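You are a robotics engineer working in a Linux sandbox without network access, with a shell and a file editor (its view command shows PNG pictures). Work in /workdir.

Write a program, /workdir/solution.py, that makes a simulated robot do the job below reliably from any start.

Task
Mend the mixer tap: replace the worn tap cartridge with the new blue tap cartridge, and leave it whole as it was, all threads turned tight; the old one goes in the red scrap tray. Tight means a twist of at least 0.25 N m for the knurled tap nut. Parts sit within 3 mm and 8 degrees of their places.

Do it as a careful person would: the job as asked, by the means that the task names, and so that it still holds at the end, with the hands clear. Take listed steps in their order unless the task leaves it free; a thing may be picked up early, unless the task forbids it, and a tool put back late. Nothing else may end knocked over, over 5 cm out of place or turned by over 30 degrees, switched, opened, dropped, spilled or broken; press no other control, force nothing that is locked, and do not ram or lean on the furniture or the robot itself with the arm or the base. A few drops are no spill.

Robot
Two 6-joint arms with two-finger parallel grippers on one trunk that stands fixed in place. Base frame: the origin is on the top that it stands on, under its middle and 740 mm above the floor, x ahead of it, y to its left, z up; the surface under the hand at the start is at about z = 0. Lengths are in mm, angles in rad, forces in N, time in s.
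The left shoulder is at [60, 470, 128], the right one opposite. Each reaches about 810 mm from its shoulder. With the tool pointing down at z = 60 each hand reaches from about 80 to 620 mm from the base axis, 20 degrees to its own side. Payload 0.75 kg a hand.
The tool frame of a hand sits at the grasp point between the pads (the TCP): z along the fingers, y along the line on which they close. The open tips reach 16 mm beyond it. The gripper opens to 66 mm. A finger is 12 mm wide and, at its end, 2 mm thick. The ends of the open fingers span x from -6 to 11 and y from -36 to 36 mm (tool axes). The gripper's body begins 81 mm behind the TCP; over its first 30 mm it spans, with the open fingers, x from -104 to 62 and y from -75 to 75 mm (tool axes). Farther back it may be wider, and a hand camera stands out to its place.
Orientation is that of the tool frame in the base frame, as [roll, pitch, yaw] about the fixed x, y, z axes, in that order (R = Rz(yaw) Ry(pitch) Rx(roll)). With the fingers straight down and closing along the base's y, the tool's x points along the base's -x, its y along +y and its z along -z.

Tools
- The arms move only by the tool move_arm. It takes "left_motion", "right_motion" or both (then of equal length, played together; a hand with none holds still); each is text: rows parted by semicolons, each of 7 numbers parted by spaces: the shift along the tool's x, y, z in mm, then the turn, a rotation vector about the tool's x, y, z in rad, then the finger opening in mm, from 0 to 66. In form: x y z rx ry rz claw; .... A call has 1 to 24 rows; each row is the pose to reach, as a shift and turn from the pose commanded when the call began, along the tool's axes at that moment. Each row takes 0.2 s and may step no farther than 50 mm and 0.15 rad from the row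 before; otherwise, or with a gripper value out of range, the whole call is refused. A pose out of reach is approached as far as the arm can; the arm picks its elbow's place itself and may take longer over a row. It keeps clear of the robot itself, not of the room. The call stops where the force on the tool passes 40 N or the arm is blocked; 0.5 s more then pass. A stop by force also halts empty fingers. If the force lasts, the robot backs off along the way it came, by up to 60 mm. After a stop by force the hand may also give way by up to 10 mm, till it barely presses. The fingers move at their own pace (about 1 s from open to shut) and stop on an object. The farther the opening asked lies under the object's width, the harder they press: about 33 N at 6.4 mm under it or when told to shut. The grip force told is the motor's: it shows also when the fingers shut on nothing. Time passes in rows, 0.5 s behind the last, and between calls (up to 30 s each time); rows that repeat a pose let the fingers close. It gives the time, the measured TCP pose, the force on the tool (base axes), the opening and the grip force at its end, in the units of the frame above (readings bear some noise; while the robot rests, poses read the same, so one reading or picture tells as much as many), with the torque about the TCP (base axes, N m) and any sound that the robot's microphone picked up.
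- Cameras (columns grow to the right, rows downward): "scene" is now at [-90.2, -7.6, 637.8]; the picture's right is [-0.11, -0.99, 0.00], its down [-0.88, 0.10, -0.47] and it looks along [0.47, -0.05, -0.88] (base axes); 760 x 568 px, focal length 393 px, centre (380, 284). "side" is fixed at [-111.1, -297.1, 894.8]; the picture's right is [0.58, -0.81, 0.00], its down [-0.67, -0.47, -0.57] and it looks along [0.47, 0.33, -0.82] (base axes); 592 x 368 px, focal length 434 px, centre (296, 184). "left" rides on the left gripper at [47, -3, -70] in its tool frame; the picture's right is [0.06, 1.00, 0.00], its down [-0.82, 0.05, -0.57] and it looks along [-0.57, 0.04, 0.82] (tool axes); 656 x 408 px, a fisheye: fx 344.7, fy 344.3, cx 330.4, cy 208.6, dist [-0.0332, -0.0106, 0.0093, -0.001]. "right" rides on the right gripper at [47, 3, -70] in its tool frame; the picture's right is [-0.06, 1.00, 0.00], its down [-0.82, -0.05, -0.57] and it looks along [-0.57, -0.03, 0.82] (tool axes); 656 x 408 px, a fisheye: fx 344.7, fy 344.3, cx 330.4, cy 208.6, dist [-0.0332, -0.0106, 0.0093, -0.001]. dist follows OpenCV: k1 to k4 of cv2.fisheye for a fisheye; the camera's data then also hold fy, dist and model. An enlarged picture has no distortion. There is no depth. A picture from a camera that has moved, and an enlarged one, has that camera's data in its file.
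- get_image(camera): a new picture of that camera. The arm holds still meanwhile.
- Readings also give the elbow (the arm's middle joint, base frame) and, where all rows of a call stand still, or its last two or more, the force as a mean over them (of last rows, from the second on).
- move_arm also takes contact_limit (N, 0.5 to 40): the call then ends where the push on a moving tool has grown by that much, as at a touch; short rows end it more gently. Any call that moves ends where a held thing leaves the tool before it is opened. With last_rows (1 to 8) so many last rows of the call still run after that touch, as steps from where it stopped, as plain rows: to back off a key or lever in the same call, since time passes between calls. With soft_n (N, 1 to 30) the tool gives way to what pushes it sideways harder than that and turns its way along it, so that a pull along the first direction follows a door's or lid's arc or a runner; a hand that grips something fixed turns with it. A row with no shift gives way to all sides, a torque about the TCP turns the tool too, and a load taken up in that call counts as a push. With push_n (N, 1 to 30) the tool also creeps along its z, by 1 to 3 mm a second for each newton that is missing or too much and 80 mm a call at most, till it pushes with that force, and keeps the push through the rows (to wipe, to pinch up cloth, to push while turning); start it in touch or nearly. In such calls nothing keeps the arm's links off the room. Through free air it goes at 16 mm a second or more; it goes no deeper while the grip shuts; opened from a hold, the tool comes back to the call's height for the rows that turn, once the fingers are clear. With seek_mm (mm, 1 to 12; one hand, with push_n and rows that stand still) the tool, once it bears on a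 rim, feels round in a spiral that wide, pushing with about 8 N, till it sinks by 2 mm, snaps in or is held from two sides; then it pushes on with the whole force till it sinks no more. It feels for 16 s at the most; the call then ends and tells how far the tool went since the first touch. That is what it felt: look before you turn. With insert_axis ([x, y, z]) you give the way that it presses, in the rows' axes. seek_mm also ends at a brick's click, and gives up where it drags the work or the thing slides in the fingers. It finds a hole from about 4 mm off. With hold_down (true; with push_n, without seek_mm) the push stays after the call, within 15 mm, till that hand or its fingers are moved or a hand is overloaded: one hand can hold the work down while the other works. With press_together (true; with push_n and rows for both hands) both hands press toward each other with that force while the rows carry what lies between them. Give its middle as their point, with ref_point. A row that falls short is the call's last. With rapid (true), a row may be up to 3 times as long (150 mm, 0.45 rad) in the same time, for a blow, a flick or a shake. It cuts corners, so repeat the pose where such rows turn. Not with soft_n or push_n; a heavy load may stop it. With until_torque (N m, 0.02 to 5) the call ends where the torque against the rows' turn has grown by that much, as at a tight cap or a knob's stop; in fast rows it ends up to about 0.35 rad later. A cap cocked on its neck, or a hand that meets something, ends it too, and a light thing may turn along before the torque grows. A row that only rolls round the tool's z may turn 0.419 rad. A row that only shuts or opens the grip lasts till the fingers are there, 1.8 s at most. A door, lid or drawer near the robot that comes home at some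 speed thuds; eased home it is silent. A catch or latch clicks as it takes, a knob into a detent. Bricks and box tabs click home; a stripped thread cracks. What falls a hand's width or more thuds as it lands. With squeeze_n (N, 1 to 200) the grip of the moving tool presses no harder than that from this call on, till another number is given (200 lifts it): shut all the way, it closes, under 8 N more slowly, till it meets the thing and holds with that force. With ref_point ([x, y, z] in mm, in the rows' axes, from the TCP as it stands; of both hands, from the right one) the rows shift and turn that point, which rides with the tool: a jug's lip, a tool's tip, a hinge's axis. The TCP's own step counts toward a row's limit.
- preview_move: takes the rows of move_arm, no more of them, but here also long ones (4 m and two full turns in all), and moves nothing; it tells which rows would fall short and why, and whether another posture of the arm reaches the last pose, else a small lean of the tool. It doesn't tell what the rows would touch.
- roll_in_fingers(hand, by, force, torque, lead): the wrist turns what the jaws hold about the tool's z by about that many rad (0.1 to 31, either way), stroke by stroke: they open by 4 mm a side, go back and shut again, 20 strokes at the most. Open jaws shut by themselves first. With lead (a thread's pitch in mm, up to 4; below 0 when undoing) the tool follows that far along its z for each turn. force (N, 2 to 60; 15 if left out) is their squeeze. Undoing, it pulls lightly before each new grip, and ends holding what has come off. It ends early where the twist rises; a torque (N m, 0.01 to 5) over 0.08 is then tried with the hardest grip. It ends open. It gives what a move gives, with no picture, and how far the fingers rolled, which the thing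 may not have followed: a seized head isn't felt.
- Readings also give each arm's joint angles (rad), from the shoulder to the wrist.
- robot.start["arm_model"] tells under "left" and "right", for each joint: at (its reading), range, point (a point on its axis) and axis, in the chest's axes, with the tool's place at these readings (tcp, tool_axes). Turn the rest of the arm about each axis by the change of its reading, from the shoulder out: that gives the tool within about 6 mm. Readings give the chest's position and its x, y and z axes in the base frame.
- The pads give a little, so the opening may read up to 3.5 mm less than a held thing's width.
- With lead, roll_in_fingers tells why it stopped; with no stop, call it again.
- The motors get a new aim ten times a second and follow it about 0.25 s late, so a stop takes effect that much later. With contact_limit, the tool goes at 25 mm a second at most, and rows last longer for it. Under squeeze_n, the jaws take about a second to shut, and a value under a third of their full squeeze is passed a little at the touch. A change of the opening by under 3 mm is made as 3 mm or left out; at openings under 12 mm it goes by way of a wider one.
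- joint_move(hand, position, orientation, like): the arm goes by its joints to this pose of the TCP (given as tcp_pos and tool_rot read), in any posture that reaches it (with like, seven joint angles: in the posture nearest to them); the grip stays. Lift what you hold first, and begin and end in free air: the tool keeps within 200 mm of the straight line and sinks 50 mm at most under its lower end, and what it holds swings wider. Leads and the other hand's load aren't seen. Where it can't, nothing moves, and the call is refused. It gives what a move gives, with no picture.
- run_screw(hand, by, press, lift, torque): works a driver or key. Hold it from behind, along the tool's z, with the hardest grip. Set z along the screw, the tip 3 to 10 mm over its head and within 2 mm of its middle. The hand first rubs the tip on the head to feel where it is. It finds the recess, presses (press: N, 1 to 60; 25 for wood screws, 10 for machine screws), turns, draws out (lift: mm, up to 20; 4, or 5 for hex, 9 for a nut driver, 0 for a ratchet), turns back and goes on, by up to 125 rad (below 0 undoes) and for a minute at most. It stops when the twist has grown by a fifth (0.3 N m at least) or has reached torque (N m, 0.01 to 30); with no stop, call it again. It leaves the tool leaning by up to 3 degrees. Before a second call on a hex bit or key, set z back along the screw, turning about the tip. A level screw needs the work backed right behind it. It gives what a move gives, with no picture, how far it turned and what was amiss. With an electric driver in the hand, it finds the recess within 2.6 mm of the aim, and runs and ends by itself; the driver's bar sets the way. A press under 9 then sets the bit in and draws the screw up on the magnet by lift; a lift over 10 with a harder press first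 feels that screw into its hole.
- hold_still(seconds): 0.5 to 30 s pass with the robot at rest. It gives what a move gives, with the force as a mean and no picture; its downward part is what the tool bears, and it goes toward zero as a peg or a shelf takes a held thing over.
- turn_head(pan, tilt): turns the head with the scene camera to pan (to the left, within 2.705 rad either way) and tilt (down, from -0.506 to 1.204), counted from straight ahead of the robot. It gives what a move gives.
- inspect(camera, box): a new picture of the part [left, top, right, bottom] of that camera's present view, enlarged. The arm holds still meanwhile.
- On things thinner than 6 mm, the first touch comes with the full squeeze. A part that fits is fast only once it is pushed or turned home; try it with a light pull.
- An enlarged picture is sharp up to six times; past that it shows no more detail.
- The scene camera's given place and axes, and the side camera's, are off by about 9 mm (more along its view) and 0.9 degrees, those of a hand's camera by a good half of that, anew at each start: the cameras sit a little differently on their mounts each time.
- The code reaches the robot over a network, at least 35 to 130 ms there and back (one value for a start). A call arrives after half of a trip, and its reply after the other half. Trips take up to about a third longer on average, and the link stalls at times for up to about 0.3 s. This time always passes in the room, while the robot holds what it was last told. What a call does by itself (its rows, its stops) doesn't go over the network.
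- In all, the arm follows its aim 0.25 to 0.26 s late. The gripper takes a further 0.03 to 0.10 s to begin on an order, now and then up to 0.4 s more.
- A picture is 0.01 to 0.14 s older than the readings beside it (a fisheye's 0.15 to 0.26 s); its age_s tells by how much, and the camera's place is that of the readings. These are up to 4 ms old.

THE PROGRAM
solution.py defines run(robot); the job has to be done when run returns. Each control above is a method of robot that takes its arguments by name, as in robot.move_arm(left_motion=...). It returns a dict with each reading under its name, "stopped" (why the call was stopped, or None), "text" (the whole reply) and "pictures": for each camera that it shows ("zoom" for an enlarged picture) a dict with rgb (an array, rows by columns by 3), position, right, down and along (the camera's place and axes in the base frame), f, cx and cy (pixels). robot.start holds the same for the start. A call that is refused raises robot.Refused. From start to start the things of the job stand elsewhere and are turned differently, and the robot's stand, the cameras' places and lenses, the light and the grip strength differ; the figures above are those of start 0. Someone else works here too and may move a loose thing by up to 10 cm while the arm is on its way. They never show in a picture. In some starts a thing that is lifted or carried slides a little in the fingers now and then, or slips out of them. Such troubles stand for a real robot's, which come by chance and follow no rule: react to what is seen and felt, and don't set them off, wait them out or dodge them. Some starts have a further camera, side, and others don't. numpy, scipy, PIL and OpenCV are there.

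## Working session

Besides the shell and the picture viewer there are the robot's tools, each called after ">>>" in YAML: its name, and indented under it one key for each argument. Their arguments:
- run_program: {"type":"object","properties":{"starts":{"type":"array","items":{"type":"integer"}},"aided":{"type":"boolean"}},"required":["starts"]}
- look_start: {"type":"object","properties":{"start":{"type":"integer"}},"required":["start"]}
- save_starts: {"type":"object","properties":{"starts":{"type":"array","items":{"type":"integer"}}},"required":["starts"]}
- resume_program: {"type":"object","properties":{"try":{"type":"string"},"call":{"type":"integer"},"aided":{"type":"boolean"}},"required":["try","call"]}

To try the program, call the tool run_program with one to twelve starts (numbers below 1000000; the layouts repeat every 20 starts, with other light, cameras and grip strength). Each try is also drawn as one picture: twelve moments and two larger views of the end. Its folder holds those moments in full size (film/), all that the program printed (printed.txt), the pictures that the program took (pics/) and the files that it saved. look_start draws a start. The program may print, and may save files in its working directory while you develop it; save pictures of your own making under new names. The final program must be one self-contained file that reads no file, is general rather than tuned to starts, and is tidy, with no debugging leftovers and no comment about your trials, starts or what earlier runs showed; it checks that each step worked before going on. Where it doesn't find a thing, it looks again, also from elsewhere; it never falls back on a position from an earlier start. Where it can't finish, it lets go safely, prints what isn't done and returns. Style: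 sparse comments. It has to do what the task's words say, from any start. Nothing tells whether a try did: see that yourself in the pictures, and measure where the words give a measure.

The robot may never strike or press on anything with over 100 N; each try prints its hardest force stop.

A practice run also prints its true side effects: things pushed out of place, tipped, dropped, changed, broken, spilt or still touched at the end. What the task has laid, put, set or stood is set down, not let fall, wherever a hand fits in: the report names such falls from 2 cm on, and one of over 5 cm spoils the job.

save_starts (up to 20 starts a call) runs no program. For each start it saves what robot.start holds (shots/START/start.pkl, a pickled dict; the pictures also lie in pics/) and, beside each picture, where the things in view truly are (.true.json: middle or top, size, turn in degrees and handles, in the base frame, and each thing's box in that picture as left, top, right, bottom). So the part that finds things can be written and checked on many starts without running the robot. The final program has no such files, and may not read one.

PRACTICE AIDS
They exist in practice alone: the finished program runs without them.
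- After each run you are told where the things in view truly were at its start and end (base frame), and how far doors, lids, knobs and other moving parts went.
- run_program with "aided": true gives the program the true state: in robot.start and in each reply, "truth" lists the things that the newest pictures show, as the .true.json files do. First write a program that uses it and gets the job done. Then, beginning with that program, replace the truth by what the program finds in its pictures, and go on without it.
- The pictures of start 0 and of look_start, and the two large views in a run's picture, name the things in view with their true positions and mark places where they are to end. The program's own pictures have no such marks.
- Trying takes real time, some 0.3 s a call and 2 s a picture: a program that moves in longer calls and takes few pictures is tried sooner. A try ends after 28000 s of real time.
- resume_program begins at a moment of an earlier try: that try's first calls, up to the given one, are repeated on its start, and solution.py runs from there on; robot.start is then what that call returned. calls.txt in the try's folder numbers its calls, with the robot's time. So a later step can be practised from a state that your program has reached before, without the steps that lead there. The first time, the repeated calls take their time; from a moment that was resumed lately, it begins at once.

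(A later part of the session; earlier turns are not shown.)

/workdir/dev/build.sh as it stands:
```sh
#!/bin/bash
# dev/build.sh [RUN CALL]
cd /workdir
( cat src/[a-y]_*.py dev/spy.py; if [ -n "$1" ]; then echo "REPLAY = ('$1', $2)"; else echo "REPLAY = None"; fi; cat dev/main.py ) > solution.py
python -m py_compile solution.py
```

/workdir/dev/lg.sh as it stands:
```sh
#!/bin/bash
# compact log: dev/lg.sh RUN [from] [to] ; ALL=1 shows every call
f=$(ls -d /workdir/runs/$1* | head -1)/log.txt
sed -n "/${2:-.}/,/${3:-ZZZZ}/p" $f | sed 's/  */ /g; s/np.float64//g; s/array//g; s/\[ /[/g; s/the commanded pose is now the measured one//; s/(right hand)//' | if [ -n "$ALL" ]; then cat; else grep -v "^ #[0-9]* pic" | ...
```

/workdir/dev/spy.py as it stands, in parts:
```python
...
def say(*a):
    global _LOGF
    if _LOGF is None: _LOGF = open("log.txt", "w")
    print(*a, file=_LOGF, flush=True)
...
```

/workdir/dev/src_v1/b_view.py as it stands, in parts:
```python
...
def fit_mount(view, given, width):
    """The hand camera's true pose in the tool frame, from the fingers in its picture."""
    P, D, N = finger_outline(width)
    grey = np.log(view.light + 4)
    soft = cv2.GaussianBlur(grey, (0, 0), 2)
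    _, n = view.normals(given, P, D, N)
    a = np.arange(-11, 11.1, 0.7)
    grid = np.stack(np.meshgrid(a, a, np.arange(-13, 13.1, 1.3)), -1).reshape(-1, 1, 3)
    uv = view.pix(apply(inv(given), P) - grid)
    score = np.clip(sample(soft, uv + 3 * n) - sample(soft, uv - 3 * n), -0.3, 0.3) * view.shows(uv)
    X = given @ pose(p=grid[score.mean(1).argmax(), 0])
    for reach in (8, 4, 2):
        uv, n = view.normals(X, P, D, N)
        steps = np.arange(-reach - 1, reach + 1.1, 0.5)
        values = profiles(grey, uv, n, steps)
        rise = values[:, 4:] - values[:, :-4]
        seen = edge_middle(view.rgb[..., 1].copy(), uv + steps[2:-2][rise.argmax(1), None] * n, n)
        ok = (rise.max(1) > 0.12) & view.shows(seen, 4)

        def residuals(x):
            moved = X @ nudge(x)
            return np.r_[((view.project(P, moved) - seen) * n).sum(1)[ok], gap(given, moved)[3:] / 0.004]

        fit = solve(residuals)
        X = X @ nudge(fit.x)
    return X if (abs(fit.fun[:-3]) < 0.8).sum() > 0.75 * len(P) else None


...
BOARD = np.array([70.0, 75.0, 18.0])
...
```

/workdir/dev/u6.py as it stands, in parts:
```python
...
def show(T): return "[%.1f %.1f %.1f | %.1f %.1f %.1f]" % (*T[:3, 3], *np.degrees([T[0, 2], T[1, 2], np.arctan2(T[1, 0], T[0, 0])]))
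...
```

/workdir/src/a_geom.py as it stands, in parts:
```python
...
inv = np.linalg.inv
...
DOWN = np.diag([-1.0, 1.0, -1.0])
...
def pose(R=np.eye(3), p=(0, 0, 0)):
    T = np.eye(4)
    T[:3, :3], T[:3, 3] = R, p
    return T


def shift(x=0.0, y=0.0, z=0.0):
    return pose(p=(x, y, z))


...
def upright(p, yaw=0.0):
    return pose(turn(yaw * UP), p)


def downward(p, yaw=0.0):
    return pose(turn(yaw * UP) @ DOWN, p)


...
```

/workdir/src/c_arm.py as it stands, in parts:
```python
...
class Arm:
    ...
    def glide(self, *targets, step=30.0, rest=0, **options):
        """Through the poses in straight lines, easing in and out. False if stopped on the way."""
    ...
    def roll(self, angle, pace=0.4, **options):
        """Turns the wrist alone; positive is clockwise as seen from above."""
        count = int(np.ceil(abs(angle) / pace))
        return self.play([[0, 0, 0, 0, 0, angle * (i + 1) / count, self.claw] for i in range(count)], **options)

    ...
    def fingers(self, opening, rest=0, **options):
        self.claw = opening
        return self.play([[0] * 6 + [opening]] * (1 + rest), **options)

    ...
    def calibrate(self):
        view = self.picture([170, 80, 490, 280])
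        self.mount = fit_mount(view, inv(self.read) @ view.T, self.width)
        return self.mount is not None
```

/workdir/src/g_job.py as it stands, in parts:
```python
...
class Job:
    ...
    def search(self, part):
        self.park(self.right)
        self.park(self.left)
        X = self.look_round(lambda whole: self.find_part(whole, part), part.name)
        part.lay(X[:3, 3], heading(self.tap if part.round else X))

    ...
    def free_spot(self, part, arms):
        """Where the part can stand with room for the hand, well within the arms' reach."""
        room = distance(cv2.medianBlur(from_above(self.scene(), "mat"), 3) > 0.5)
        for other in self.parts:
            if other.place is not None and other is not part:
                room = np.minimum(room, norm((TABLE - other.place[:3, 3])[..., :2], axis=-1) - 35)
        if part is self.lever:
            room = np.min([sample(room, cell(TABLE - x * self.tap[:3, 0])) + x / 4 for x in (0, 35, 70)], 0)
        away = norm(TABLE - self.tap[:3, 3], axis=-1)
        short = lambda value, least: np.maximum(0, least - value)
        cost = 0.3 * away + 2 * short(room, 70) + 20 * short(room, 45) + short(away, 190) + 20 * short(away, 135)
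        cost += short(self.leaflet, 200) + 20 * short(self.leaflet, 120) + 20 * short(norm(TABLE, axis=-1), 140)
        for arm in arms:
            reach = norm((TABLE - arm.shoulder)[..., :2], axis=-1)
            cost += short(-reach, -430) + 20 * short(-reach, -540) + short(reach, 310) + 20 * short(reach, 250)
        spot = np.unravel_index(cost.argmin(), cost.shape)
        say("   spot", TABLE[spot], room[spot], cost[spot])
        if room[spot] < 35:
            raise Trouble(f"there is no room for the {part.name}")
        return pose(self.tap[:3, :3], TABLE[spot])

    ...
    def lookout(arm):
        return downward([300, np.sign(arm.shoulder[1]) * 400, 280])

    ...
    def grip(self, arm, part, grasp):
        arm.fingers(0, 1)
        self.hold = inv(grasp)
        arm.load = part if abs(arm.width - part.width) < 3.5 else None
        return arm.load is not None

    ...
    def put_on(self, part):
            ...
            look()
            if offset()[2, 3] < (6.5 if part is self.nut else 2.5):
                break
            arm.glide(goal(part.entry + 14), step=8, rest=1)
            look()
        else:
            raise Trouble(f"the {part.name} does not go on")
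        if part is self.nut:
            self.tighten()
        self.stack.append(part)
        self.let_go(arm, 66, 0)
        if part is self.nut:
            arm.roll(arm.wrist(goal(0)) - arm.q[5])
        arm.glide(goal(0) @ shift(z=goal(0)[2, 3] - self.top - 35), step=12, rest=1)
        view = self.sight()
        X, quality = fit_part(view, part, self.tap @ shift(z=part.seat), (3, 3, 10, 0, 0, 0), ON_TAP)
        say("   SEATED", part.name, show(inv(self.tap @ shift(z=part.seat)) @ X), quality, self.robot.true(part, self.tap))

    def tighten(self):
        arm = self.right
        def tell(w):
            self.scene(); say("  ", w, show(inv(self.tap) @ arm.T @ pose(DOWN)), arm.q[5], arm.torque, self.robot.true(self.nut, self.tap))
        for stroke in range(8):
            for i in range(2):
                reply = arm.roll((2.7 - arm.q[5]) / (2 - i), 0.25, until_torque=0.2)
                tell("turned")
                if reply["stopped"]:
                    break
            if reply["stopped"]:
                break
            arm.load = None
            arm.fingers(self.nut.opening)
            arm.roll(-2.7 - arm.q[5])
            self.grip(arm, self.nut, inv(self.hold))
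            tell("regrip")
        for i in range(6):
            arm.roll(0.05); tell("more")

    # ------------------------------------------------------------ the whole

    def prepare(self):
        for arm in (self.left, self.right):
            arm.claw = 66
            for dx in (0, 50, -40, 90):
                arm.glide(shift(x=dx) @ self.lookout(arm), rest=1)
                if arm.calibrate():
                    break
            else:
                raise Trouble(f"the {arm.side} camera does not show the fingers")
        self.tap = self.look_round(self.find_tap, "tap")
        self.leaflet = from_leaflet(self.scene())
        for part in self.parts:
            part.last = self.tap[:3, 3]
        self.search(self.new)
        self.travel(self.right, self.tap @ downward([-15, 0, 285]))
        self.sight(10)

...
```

```bash
cd /workdir && python - <<'E'
s=open('src/g_job.py').read()
a=s.index('    def tighten(self):'); b=s.index('    # ------------------------------------------------------------ the whole')
s=s[:a]+'''    def tighten(self):
        """Runs the nut down stroke by stroke, then draws it up in small steps. False if it binds early or never."""
        arm, turned, drag = self.right, 0.0, [0.05]
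        for _ in range(24):
            if arm.q[5] > 2.4:
                arm.load = None
                arm.fingers(self.nut.opening)
                arm.roll(-2.7 - arm.q[5])
                self.grip(arm, self.nut, inv(self.hold))
            start = arm.q[5]
            reply = arm.roll(min(2.7, 2.55 - start), 0.25 if turned < 12 else 0.13, until_torque=0.2)
            turned += arm.q[5] - start
            say("   turned", round(turned, 2), show(inv(self.tap) @ arm.T @ pose(DOWN)), arm.torque, reply["stopped"])
            if not reply["stopped"] and arm.torque[2] < 0.3:
                drag.append(arm.torque[2])
                continue
            twists = [0.0]
            while len(twists) < 16 and arm.q[5] < 2.97 and twists[-1] < 0.45:
                arm.roll(0.03)
                twists.append(arm.torque[2] - np.median(drag))
            say("   twists", np.array(twists), np.median(drag))
            if np.sort(twists)[-2] > 0.33 or twists[-1] >= 0.45:
                return turned > 12
        return False

'''+s[b:]
s=s.replace('''            for dx in (0, 50, -40, 90):
                arm.glide(shift(x=dx) @ self.lookout(arm), rest=1)
''','''            for yaw in (0, 0.6, -0.6, 1.2):
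                arm.glide(self.lookout(arm) @ upright([0, 0, 0], yaw), rest=1)
''')
s=s.replace("downward([300, np.sign(arm.shoulder[1]) * 400, 280])","downward([280, np.sign(arm.shoulder[1]) * 410, 300])")
s=s.replace("cost = 0.3 * away + 2 * short(room, 70)","cost = 0.6 * away + 2 * short(room, 65)")
s=s.replace("short(away, 190) + 20","1.2 * short(away, 175) + 20")
s=s.replace('''            self.tighten()
''','''            say("   tight", self.tighten())
''')
open('src/g_job.py','w').write(s)
s=open('src/c_arm.py').read()
s=s.replace("[170, 80, 490, 280]","[140, 70, 520, 290]")
open('src/c_arm.py','w').write(s)
s=open('src/b_view.py').read()
s=s.replace("> 0.75 * len(P) else None","> 0.7 * len(P) else None")
open('src/b_view.py','w').write(s)
E
dev/build.sh
```

```text
(no output)
```

>>> run_program:
  starts: [5,2,3,4,6,7]
  aided: true

```text
start 5: the program ran to its end; ended at 369 s after 251 calls; force stops 0; side effects: bt cartridge is still touched; picture: runs/015_start5/film.png
truly, at the start (base frame, mm): blue tap cartridge middle [127.0, -115.0, 40.0], turned 137.0 degrees; chrome dome middle [250.0, -150.0, 131.0], turned -90.0 degrees; mixer lever middle [215.0, -150.0, 178.0], turned -90.0 degrees; red scrap tray top [220.0, 180.0, 4.0], turned -90.0 degrees; mixer tap leaflet middle [474.0, -280.0, 133.0], turned -100.0 degrees; red scrap tray middle [220.0, 180.0, 13.0], turned -90.0 degrees
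truly, at the end (base frame, mm): blue tap cartridge middle [-61.0, -90.0, 150.0], turned -115.0 degrees; knurled tap nut middle [-106.0, -192.0, 14.0], turned 30.0 degrees; hot limit ring middle [104.0, -225.0, 5.0], turned -89.0 degrees; chrome dome middle [137.0, -10.0, 31.0], turned -89.0 degrees; mixer lever middle [-4.0, -152.0, 7.0], turned -89.0 degrees; worn tap cartridge middle [215.0, 192.0, 44.0], turned -89.0 degrees; red scrap tray top [220.0, 180.0, 4.0], turned -90.0 degrees; red scrap tray middle [220.0, 180.0, 13.0], turned -90.0 degrees
~~~~^^
  File "solution.py", line 1145, in mend
    self.fetch(self.right, part)
    ~~~~~~~~~~^^^^^^^^^^^^^^^^^^
  File "solution.py", line 985, in fetch
    self.set_down(taker, self.free_spot(part, {arm, taker}))
    ~~~~~~~~~~~~~^^^^^^^^^^^^^^^^^^^^^^^^^^^^^^^^^^^^^^^^^^^
  File "solution.py", line 957, in set_down
    self.travel(arm, shift(z=20) @ spot @ inv(self.hold))
    ~~~~~~~~~~~^^^^^^^^^^^^^^^^^^^^^^^^^^^^^^^^^^^^^^^^^^
  File "solution.py", line 887, in travel
    raise Trouble(f"the {arm.side} arm was stopped on its way")
<run_path>.Trouble: the right arm was stopped on its way

start 2: the program ran to its end; ended at 62 s after 56 calls; force stops 0; side effects: bt dome is still touched; picture: runs/015_start2/film.png
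truly, at the start (base frame, mm): blue tap cartridge middle [174.0, -222.0, 40.0], turned 169.0 degrees; chrome dome middle [200.0, -100.0, 131.0], turned -90.0 degrees; mixer lever middle [166.0, -100.0, 178.0], turned -90.0 degrees; red scrap tray top [170.0, 230.0, 4.0], turned -90.0 degrees; mixer tap leaflet middle [433.0, -46.0, 133.0], turned -93.0 degrees; red scrap tray middle [170.0, 230.0, 13.0], turned -90.0 degrees
truly, at the end (base frame, mm): blue tap cartridge middle [174.0, -222.0, 40.0], turned 169.0 degrees; knurled tap nut middle [200.0, -100.0, 130.0], turned -90.0 degrees; hot limit ring middle [200.0, -100.0, 148.0], turned -90.0 degrees; chrome dome middle [-42.0, -92.0, 142.0], turned -90.0 degrees; mixer lever middle [-10.0, -147.0, 7.0], turned -89.0 degrees; worn tap cartridge middle [198.0, -100.0, 140.0], turned -90.0 degrees; red scrap tray top [170.0, 230.0, 4.0], turned -90.0 degrees; red scrap tray middle [170.0, 230.0, 13.0], turned -90.0 degrees
^
  File "solution.py", line 1140, in mend
    self.set_down(self.right, self.free_spot(part, (self.right, self.left) if part is self.worn else (self.right,)))
    ~~~~~~~~~~~~~^^^^^^^^^^^^^^^^^^^^^^^^^^^^^^^^^^^^^^^^^^^^^^^^^^^^^^^^^^^^^^^^^^^^^^^^^^^^^^^^^^^^^^^^^^^^^^^^^^^
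  File "solution.py", line 957, in set_down
    self.travel(arm, shift(z=20) @ spot @ inv(self.hold))
    ~~~~~~~~~~~^^^^^^^^^^^^^^^^^^^^^^^^^^^^^^^^^^^^^^^^^^
  File "solution.py", line 887, in travel
    raise Trouble(f"the {arm.side} arm was stopped on its way")
<run_path>.Trouble: the right arm was stopped on its way

start 3: the program ran to its end; ended at 195 s after 157 calls; force stops 1, the hardest at 46 N; side effects: bt worn is still touched; picture: runs/015_start3/film.png
truly, at the start (base frame, mm): blue tap cartridge middle [104.0, -254.0, 40.0], turned -64.0 degrees; chrome dome middle [250.0, -50.0, 131.0], turned -90.0 degrees; mixer lever middle [216.0, -50.0, 178.0], turned -90.0 degrees; red scrap tray top [220.0, 280.0, 4.0], turned -90.0 degrees; mixer tap leaflet middle [471.0, -128.0, 133.0], turned -103.0 degrees; red scrap tray middle [220.0, 280.0, 13.0], turned -90.0 degrees
truly, at the end (base frame, mm): blue tap cartridge middle [104.0, -254.0, 40.0], turned -64.0 degrees; knurled tap nut middle [124.0, 56.0, 14.0], turned -166.0 degrees; hot limit ring middle [-57.0, -123.0, 5.0], turned -90.0 degrees; chrome dome middle [191.0, -195.0, 31.0], turned -90.0 degrees; mixer lever middle [64.0, -138.0, 7.0], turned -89.0 degrees; worn tap cartridge middle [117.0, -48.0, 128.0], turned -90.0 degrees; red scrap tray top [220.0, 280.0, 4.0], turned -90.0 degrees; red scrap tray middle [220.0, 280.0, 13.0], turned -90.0 degrees; mixer tap leaflet middle [471.0, -128.0, 133.0], turned -103.0 degrees
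^
  File "solution.py", line 1140, in mend
    self.set_down(self.right, self.free_spot(part, (self.right, self.left) if part is self.worn else (self.right,)))
    ~~~~~~~~~~~~~^^^^^^^^^^^^^^^^^^^^^^^^^^^^^^^^^^^^^^^^^^^^^^^^^^^^^^^^^^^^^^^^^^^^^^^^^^^^^^^^^^^^^^^^^^^^^^^^^^^
  File "solution.py", line 957, in set_down
    self.travel(arm, shift(z=20) @ spot @ inv(self.hold))
    ~~~~~~~~~~~^^^^^^^^^^^^^^^^^^^^^^^^^^^^^^^^^^^^^^^^^^
  File "solution.py", line 887, in travel
    raise Trouble(f"the {arm.side} arm was stopped on its way")
<run_path>.Trouble: the right arm was stopped on its way

start 4: the program ran to its end; ended at 417 s after 275 calls; force stops 1, the hardest at 40 N; side effects: bt cartridge is still touched; picture: runs/015_start4/film.png
truly, at the start (base frame, mm): blue tap cartridge middle [119.0, -328.0, 40.0], turned -171.0 degrees; chrome dome middle [250.0, -50.0, 131.0], turned -90.0 degrees; mixer lever middle [215.0, -50.0, 178.0], turned -90.0 degrees; red scrap tray top [220.0, 280.0, 4.0], turned -90.0 degrees; mixer tap leaflet middle [470.0, 3.0, 133.0], turned -88.0 degrees; red scrap tray middle [220.0, 280.0, 13.0], turned -90.0 degrees
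truly, at the end (base frame, mm): blue tap cartridge middle [254.0, -52.0, 178.0], turned 86.0 degrees; knurled tap nut middle [121.0, -83.0, 14.0], turned -167.0 degrees; hot limit ring middle [-30.0, -148.0, 5.0], turned -89.0 degrees; chrome dome middle [207.0, -221.0, 31.0], turned -89.0 degrees; mixer lever middle [82.0, -167.0, 7.0], turned -89.0 degrees; worn tap cartridge middle [216.0, 290.0, 44.0], turned -90.0 degrees; red scrap tray top [220.0, 280.0, 4.0], turned -90.0 degrees; mixer tap leaflet middle [470.0, 3.0, 133.0], turned -88.0 degrees; red scrap tray middle [220.0, 280.0, 13.0], turned -90.0 degrees
Traceback (most recent call last):
  File "solution.py", line 1215, in run
    spy.job.mend()
    ~~~~~~~~~~~~^^
  File "solution.py", line 1146, in mend
    self.put_on(part)
    ~~~~~~~~~~~^^^^^^
  File "solution.py", line 1079, in put_on
    raise Trouble(f"the {part.name} does not go on")
<run_path>.Trouble: the blue cartridge does not go on

start 6: the program ran to its end; ended at 66 s after 60 calls; force stops 0; side effects: bt dome is still touched; picture: runs/015_start6/film.png
truly, at the start (base frame, mm): blue tap cartridge middle [178.0, -224.0, 40.0], turned -26.0 degrees; chrome dome middle [200.0, -100.0, 131.0], turned -90.0 degrees; mixer lever middle [166.0, -100.0, 178.0], turned -90.0 degrees; red scrap tray top [170.0, 230.0, 4.0], turned -90.0 degrees; mixer tap leaflet middle [428.0, -59.0, 133.0], turned -83.0 degrees; red scrap tray middle [170.0, 230.0, 13.0], turned -90.0 degrees
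truly, at the end (base frame, mm): blue tap cartridge middle [178.0, -224.0, 40.0], turned -26.0 degrees; knurled tap nut middle [200.0, -100.0, 130.0], turned -90.0 degrees; hot limit ring middle [200.0, -100.0, 148.0], turned -90.0 degrees; chrome dome middle [-37.0, -90.0, 137.0], turned -90.0 degrees; mixer lever middle [-11.0, -134.0, 7.0], turned -90.0 degrees; worn tap cartridge middle [198.0, -100.0, 140.0], turned -90.0 degrees; red scrap tray top [170.0, 230.0, 4.0], turned -90.0 degrees; red scrap tray middle [170.0, 230.0, 13.0], turned -90.0 degrees
^
  File "solution.py", line 1140, in mend
    self.set_down(self.right, self.free_spot(part, (self.right, self.left) if part is self.worn else (self.right,)))
    ~~~~~~~~~~~~~^^^^^^^^^^^^^^^^^^^^^^^^^^^^^^^^^^^^^^^^^^^^^^^^^^^^^^^^^^^^^^^^^^^^^^^^^^^^^^^^^^^^^^^^^^^^^^^^^^^
  File "solution.py", line 957, in set_down
    self.travel(arm, shift(z=20) @ spot @ inv(self.hold))
    ~~~~~~~~~~~^^^^^^^^^^^^^^^^^^^^^^^^^^^^^^^^^^^^^^^^^^
  File "solution.py", line 887, in travel
    raise Trouble(f"the {arm.side} arm was stopped on its way")
<run_path>.Trouble: the right arm was stopped on its way

start 7: the program ran to its end; ended at 662 s after 465 calls; force stops 0; side effects: none; picture: runs/015_start7/film.png
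truly, at the start (base frame, mm): blue tap cartridge middle [55.0, -275.0, 40.0], turned -77.0 degrees; chrome dome middle [200.0, -100.0, 131.0], turned -90.0 degrees; mixer lever middle [165.0, -100.0, 178.0], turned -90.0 degrees; red scrap tray top [170.0, 230.0, 4.0], turned -90.0 degrees; mixer tap leaflet middle [422.0, 11.0, 133.0], turned -72.0 degrees; red scrap tray middle [170.0, 230.0, 13.0], turned -90.0 degrees
truly, at the end (base frame, mm): blue tap cartridge middle [198.0, -100.0, 140.0], turned -90.0 degrees; chrome dome middle [199.0, -100.0, 131.0], turned -91.0 degrees; mixer lever middle [165.0, -100.0, 178.0], turned -90.0 degrees; worn tap cartridge middle [161.0, 241.0, 44.0], turned -89.0 degrees; red scrap tray top [170.0, 230.0, 4.0], turned -90.0 degrees; red scrap tray middle [170.0, 230.0, 13.0], turned -90.0 degrees
DONE 465
```

```bash
cd /workdir; for s in 5 2 3; do echo == $s; W=330 dev/lg.sh 015_start$s | grep -B4 Traceback | head -4; done; echo == 4; W=200 dev/lg.sh 015_start4 "PUT ON blue" | grep -v "^ sight jump" | head -16;  W=200 dev/lg.sh 015_start4 | grep "search blue"; echo; W=200 dev/lg.sh 015_start5 "PUT ON blue" | head; grep -h "spot" runs/015_start[2345]/log.txt | cut -c1-60
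```

```text
== 5
 on table blue cartridge [133.1 -116.7 -1.4 | -0.2 2.2 -134.2] 0.82 TRUE c=134 -106 40 foot=0 yaw=-133 tilt=0
 in hand blue cartridge [2.1 0.0 1.2 | -0.1 -0.0 -90.9] 0.66 at [-121.2 56.3 23.2 | -0.3 3.6 -135.5] TRUE c=-119 68 65 foot=24 yaw=-134 tilt=1
 spot [-100. -100. 0.] 64.0 217.4890255731161
 #251 t=369.2 r 10 [39.42 45.25 81.65 -0.01 -0. -0.62 0. ] p=[-62.6, -98.9, 175.4] w=7.0 g=29.6 F=[3.4, -7.0, -2.8] T=[0.26, 0.25, -0.2] right hand out of reach, approached as far as the arm can: row 3 (row 3: the arm would meet the robot's body; short by 14.0 mm and 0.14 rad)
== 2
 sight jump [1.82 -1.29 -1.15] tool [6.4 -2.6 237.8 | -0.0 0.3 -0.6]
 in hand dome [0.4 -0.0 0.0 | 0.3 -0.1 -0.0] 0.75 at [4.9 -2.8 189.8 | 0.3 0.1 -0.6] TRUE c=5 -2 221 foot=190 yaw=-1 tilt=0
 spot [-100. -100. 0.] 59.187591552734375 189.2899163135662
 #56 t=62.0 r 18 [297.74 4.38 175.73 0.01 -0.02 -0. 0. ] p=[-40.9, -96.6, 151.4] w=54.4 g=32.8 F=[1.7, -5.3, -2.6] T=[0.1, 0.08, -0.02] right hand out of reach, approached as far as the arm can: row 12 (row 12: the arm would meet the robot's body; short by 19.0 mm and 0.0 rad)
== 3
 sight jump [0.21 -0.36 -1.27] tool [2.7 -0.5 214.2 | 0.1 0.2 -0.1]
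 in hand worn cartridge [0.6 -0.1 0.4 | -0.3 0.1 -0.5] 0.66 at [0.7 -0.9 142.6 | -0.3 0.3 -0.6] TRUE c=-2 0 183 foot=143 yaw=0 tilt=0
 spot [124. -64. 0.] 44.0 351.7689442048242
 #157 t=194.9 r 11 [140.96 -13.71 116.9 -0.01 0.02 -0.02 0. ] p=[111.6, -39.6, 157.9] w=7.0 g=33.4 F=[0.3, -4.5, 1.8] T=[0.0, 0.03, 0.0] stopped in row 10 : the force on the tool passed its limit at 46 N (the readings are from after the stop); 
== 4
PUT ON blue cartridge
 grasp right [0.0 0.0 0.0 | 0.0 0.0 0.0] 30 64.0
 on table blue cartridge [115.0 -317.4 1.2 | 1.5 -1.8 97.8] 0.71 TRUE c=119 -321 40 foot=0 yaw=-81 tilt=0
 on table blue cartridge [116.5 -317.7 0.6 | 1.2 -2.1 96.4] 0.8 TRUE c=119 -321 40 foot=0 yaw=-81 tilt=0
 on table blue cartridge [117.5 -318.7 0.5 | 1.1 -2.3 97.7] 0.75 TRUE c=119 -321 40 foot=0 yaw=-81 tilt=0
 in hand blue cartridge [1.3 0.3 1.0 | -0.3 -0.2 -0.5] 0.6 at [-130.4 -281.3 25.5 | 1.6 -1.7 97.9] TRUE c=-132 -281 65 foot=25 yaw=-81 tilt=1
 in hand blue cartridge [1.0 0.3 0.7 | 0.3 -0.2 -0.6] 0.59 at [-0.5 -0.3 142.9 | 0.5 -0.3 -0.4] TRUE c=1 0 185 foot=145 yaw=-180 tilt=0
 in hand blue cartridge [1.0 0.2 0.7 | 0.2 -0.2 0.0] 0.57 at [-0.3 0.8 136.1 | -0.2 -0.1 0.9] TRUE c=1 1 177 foot=137 yaw=-179 tilt=0
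 lined up [-0.7 -0.2 32.9 | 0.1 -0.0 0.1]
 pressed [0.4 0.4 6.8 | -0.0 -0.2 -0.5] [1.9 4.7 7.3]
 pressed [0.6 1.4 6.6 | -0.3 -1.2 -0.8] [0.7 1.6 13.4]
 in hand blue cartridge [1.5 -0.5 2.8 | -1.0 0.5 -0.6] 0.51 at [1.0 0.0 108.4 | -1.7 -0.6 -1.2] TRUE c=2 0 148 foot=108 yaw=179 tilt=1
 in hand blue cartridge [1.5 0.2 1.2 | -0.4 -0.2 -0.4] 0.58 at [-1.5 -1.3 132.0 | 0.6 0.2 -0.2] TRUE c=0 -1 173 foot=133 yaw=-179 tilt=1
 in hand blue cartridge [1.4 0.3 0.7 | -0.2 -0.2 -0.9] 0.56 at [-0.9 -0.8 133.2 | 0.8 0.1 -0.4] TRUE c=1 0 175 foot=135 yaw=-179 tilt=1
 lined up [-0.0 -0.9 29.6 | -0.0 0.4 0.2]
 #251 t=373.8 r 6 [0. 0. 0. 0. 0. 0. 0.] {'push_n': 12, 'insert_axis': ([0.03, 0.06, 1. ]), 'seek_mm': 3} p=[253.4, -54.2, 177.2] w=6.9 g=32.7 F=[-6.0, -7.2, 9.7] T=[-0.1, -0.08, -0.07] the right tool
 search blue cartridge [115.9 -321.7 -2.5 | -1.3 0.8 100.8] [0.7 0.69 0.73 0.76 0.74 0.73 0.72 0.72 0.54 0.68 0.68 0.56] TRUE c=119 -321 40 foot=0 yaw=-81 tilt=0

PUT ON blue cartridge
 grasp right [0.0 0.0 0.0 | 0.0 0.0 90.0] 30 4.929482516688462
 on table blue cartridge [129.4 -115.6 -2.3 | 0.2 1.5 -130.1] 0.69 TRUE c=134 -106 40 foot=0 yaw=-133 tilt=0
 on table blue cartridge [132.0 -117.2 -2.4 | -0.0 2.0 -134.4] 0.8 TRUE c=134 -106 40 foot=0 yaw=-133 tilt=0
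 on table blue cartridge [133.1 -116.7 -1.4 | -0.2 2.2 -134.2] 0.82 TRUE c=134 -106 40 foot=0 yaw=-133 tilt=0
 in hand blue cartridge [2.1 0.0 1.2 | -0.1 -0.0 -90.9] 0.66 at [-121.2 56.3 23.2 | -0.3 3.6 -135.5] TRUE c=-119 68 65 foot=24 yaw=-134 tilt=1
 spot [-100. -100. 0.] 64.0 217.4890255731161
 #251 t=369.2 r 10 [39.42 45.25 81.65 -0.01 -0. -0.62 0. ] p=[-62.6, -98.9, 175.4] w=7.0 g=29.6 F=[3.4, -7.0, -2.8] T=[0.26, 0.25, -0.2] right hand out of reach, approached as far as the arm can: row 
Traceback (most recent call last):
 File "solution.py", line 1215, in run
   spot [  28. -160.    0.] 76.7255859375 105.12551369206741
```

```bash
cd /workdir && cat > dev/odd.sh <<'E'
#!/bin/bash
# the unusual lines of a run
f=$(ls -d /workdir/runs/$1* | head -1)/log.txt
python - "$f" <<'P'
import re,sys
last={}
for l in open(sys.argv[1]):
    l=re.sub(r'\s+',' ',l).strip().replace('[ ','[').replace('np.float64','').replace('the commanded pose is now the measured one','')
    show=False
    if l.startswith(('TAKE','PUT','SCRAP')): head=l; print('  >',l[:3]+l[l.find(' ',5):] if ' ' in l else l,end=''); nl=True; continue
    m=re.match(r'in hand (.*?) \[(.*?)\] ([\d.]+)',l)
    if m:
        v=[float(x) for x in m[2].replace('|','').split()]; q=float(m[3]); o=last.get(m[1]); last[m[1]]=v
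        show=q<0.5 or max(abs(v[0]),abs(v[2]))>4 or abs(v[3])>3.5
    m=re.match(r'on table .*?\] ([\d.]+)',l)
    if m: show=float(m[1])<0.55
    if l.startswith(('search','twists','tight','NO ','!','lug')) or 'NO BOARD' in l: show=True
    if l.startswith('grasp') and '[0.0 0.0 0.0 | 0.0 0.0 0.0]' not in l.replace('-0.0','0.0'): show=True
    if l.startswith('#') and re.search('stopped|reach|heard|went',l) and not re.search('heard: (pop|snap)$|torque grew',l): show=True; l=re.sub(r' g=.*? T=\[.*?\]','',l)
    m=re.match(r'SEATED .*?\[(.*?)\] ([\d.]+)',l)
    if m:
        v=[float(x) for x in m[1].replace('|','').split()]; show=abs(v[2])>2 or float(m[2])<0.55
    if re.match(r'\S*(Trouble|Lost|Error)',l): show=True
    if show: print('\n',l[:int(__import__('os').environ.get('W',210))],end='')
print()
P
E
chmod +x dev/odd.sh; for s in 7 5 3; do echo == $s; dev/odd.sh 015_start$s; done; grep -h turned runs/015_start7/log.txt | cut -c1-120
```

```text
== 7

 search blue cartridge [50.2 -267.3 -1.0 | -1.0 0.7 13.8] [0.74 0.75 0.74 0.71 0.7 0.58 0.68 0.68 0.55 0.63 0.63 0.74] TRUE c=49 -267 40 foot=0 yaw=13 tilt=0  > TAK lever  > TAK dome  > TAK ring  > TAK nut  > TAK worn cartridge
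 in hand worn cartridge [-6.6 -0.1 -9.9 | 6.9 0.2 -2.3] 0.4 at [-6.6 -1.5 128.3 | 7.4 0.9 -2.5] TRUE c=-2 0 162 foot=122 yaw=0 tilt=1
 in hand worn cartridge [0.9 1.2 -4.6 | 1.8 -0.9 -0.3] 0.35 at [1.1 -0.1 133.6 | 2.3 -0.2 -0.5] TRUE c=-2 0 162 foot=122 yaw=0 tilt=1
 in hand worn cartridge [1.1 1.1 -16.4 | -0.9 -0.7 -0.7] 0.74 at [-59.5 160.4 21.0 | -2.1 -2.5 -0.9] TRUE c=-63 160 62 foot=21 yaw=0 tilt=3  > SCRAP
 in hand worn cartridge [0.3 -0.6 -12.0 | -0.1 0.6 -0.3] 0.67 at [-38.8 339.5 12.6 | -0.3 0.6 -0.6] TRUE c=-41 342 54 foot=14 yaw=0 tilt=1  > PUT blue cartridge  > PUT nut
 twists [0. -0.16 0.1 0.28 0.46] 0.05
 tight True  > PUT ring
 grasp right [0.0 0.0 0.0 | 0.0 0.0 -30.0] 44 8.999999999999998  > PUT dome
 in hand dome [-0.5 -0.1 -4.8 | 1.8 0.1 -0.0] 0.74 at [-0.4 1.0 187.7 | 1.8 0.1 -0.0] TRUE c=0 1 218 foot=187 yaw=0 tilt=2
 in hand dome [-0.5 -0.1 -4.8 | 1.8 0.1 -0.0] 0.7 at [0.1 0.1 151.6 | -0.1 -0.4 0.0] TRUE c=-1 0 182 foot=152 yaw=0 tilt=0
 in hand dome [-0.5 -0.2 -4.8 | 1.8 0.1 -0.0] 0.61 at [-0.5 0.7 99.9 | -0.0 -0.0 -0.4] TRUE c=-1 1 131 foot=100 yaw=-1 tilt=0
 SEATED dome [-3.6 0.8 6.4 | 0.1 0.2 12.5] 0.2395543175487465 TRUE c=-1 1 131 foot=100 yaw=-1 tilt=0  > PUT lever
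== 5

 search blue cartridge [131.6 -107.3 -0.3 | -0.9 0.1 -133.1] [0.61 0.65 0.66 0.6 0.71 0.72 0.63 0.73 0.74 0.58 0.62 0.66] TRUE c=134 -106 40 foot=0 yaw=-133 tilt=0  > TAK lever
 sight NO BOARD tool [1.2 -0.1 212.6 | 0.2 0.2 -0.2]
 in hand lever [0.3 -0.1 3.3 | -2.1 -0.1 0.0] 0.49 at [-0.5 -0.2 198.9 | -1.8 0.1 -0.1] TRUE c=-35 1 209 foot=198 yaw=0 tilt=0
 in hand lever [0.0 -0.1 3.2 | -1.5 -0.1 0.2] 0.48 at [-208.3 -7.6 29.5 | -0.7 -1.8 0.3] TRUE c=-245 3 41 foot=29 yaw=1 tilt=3  > TAK dome  > TAK ring  > TAK nut  > TAK worn cartridge  > SCRAP  > PUT blue cartridge
 grasp right [0.0 0.0 0.0 | 0.0 0.0 90.0] 30 4.929482516688462
 #251 t=369.2 r 10 [39.42 45.25 81.65 -0.01 -0. -0.62 0. ] p=[-62.6, -98.9, 175.4] w=7.0 right hand out of reach, approached as far as the arm can: row 3 (row 3: the arm would meet the robot's body; short by 14.
 <run_path>.Trouble: the right arm was stopped on its way
== 3

 search blue cartridge [110.2 -258.2 -1.0 | -1.4 0.8 26.2] [0.7 0.7 0.7 0.64 0.66 0.65 0.62 0.62 0.62 0.58 0.6 0.53] TRUE c=111 -261 40 foot=0 yaw=26 tilt=0  > TAK lever  > TAK dome  > TAK ring  > TAK nut  > TAK worn cartridge
 #157 t=194.9 r 11 [140.96 -13.71 116.9 -0.01 0.02 -0.02 0. ] p=[111.6, -39.6, 157.9] w=7.0 stopped in row 10 (right hand): the force on the tool passed its limit at 46 N (the readings are from after the stop); 
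 <run_path>.Trouble: the right arm was stopped on its way
   turned 1.36 [0.5 0.3 141.2 | 0.3 -0.7 -77.9] [-0.15 -0.08  0.01] None
   turned 4.04 [1.0 1.3 139.1 | 0.1 -1.0 68.2] [-0.14 -0.38  0.05] None
   turned 6.6 [0.7 -0.6 138.5 | 0.2 -0.4 -78.3] [ 0.12 -0.46  0.07] None
   turned 9.28 [1.2 1.8 138.5 | -0.0 -0.9 68.3] [ 0.17 -0.43  0.05] None
   turned 11.84 [1.0 -0.9 138.1 | 0.3 -0.2 -78.5] [ 0.17 -0.38  0.09] None
   turned 14.53 [1.0 1.8 137.8 | 0.0 -0.8 68.6] [-0.03 -0.43  0.05] None
   turned 17.09 [0.8 -0.8 137.4 | 0.4 -0.1 -78.7] [ 0.18 -0.56  0.09] None
   turned 19.19 [0.3 2.0 137.2 | 0.2 -0.8 102.4] [ 0.08 -0.09 -0.41] stopped in row 18 (right hand): the torque grew by 
```

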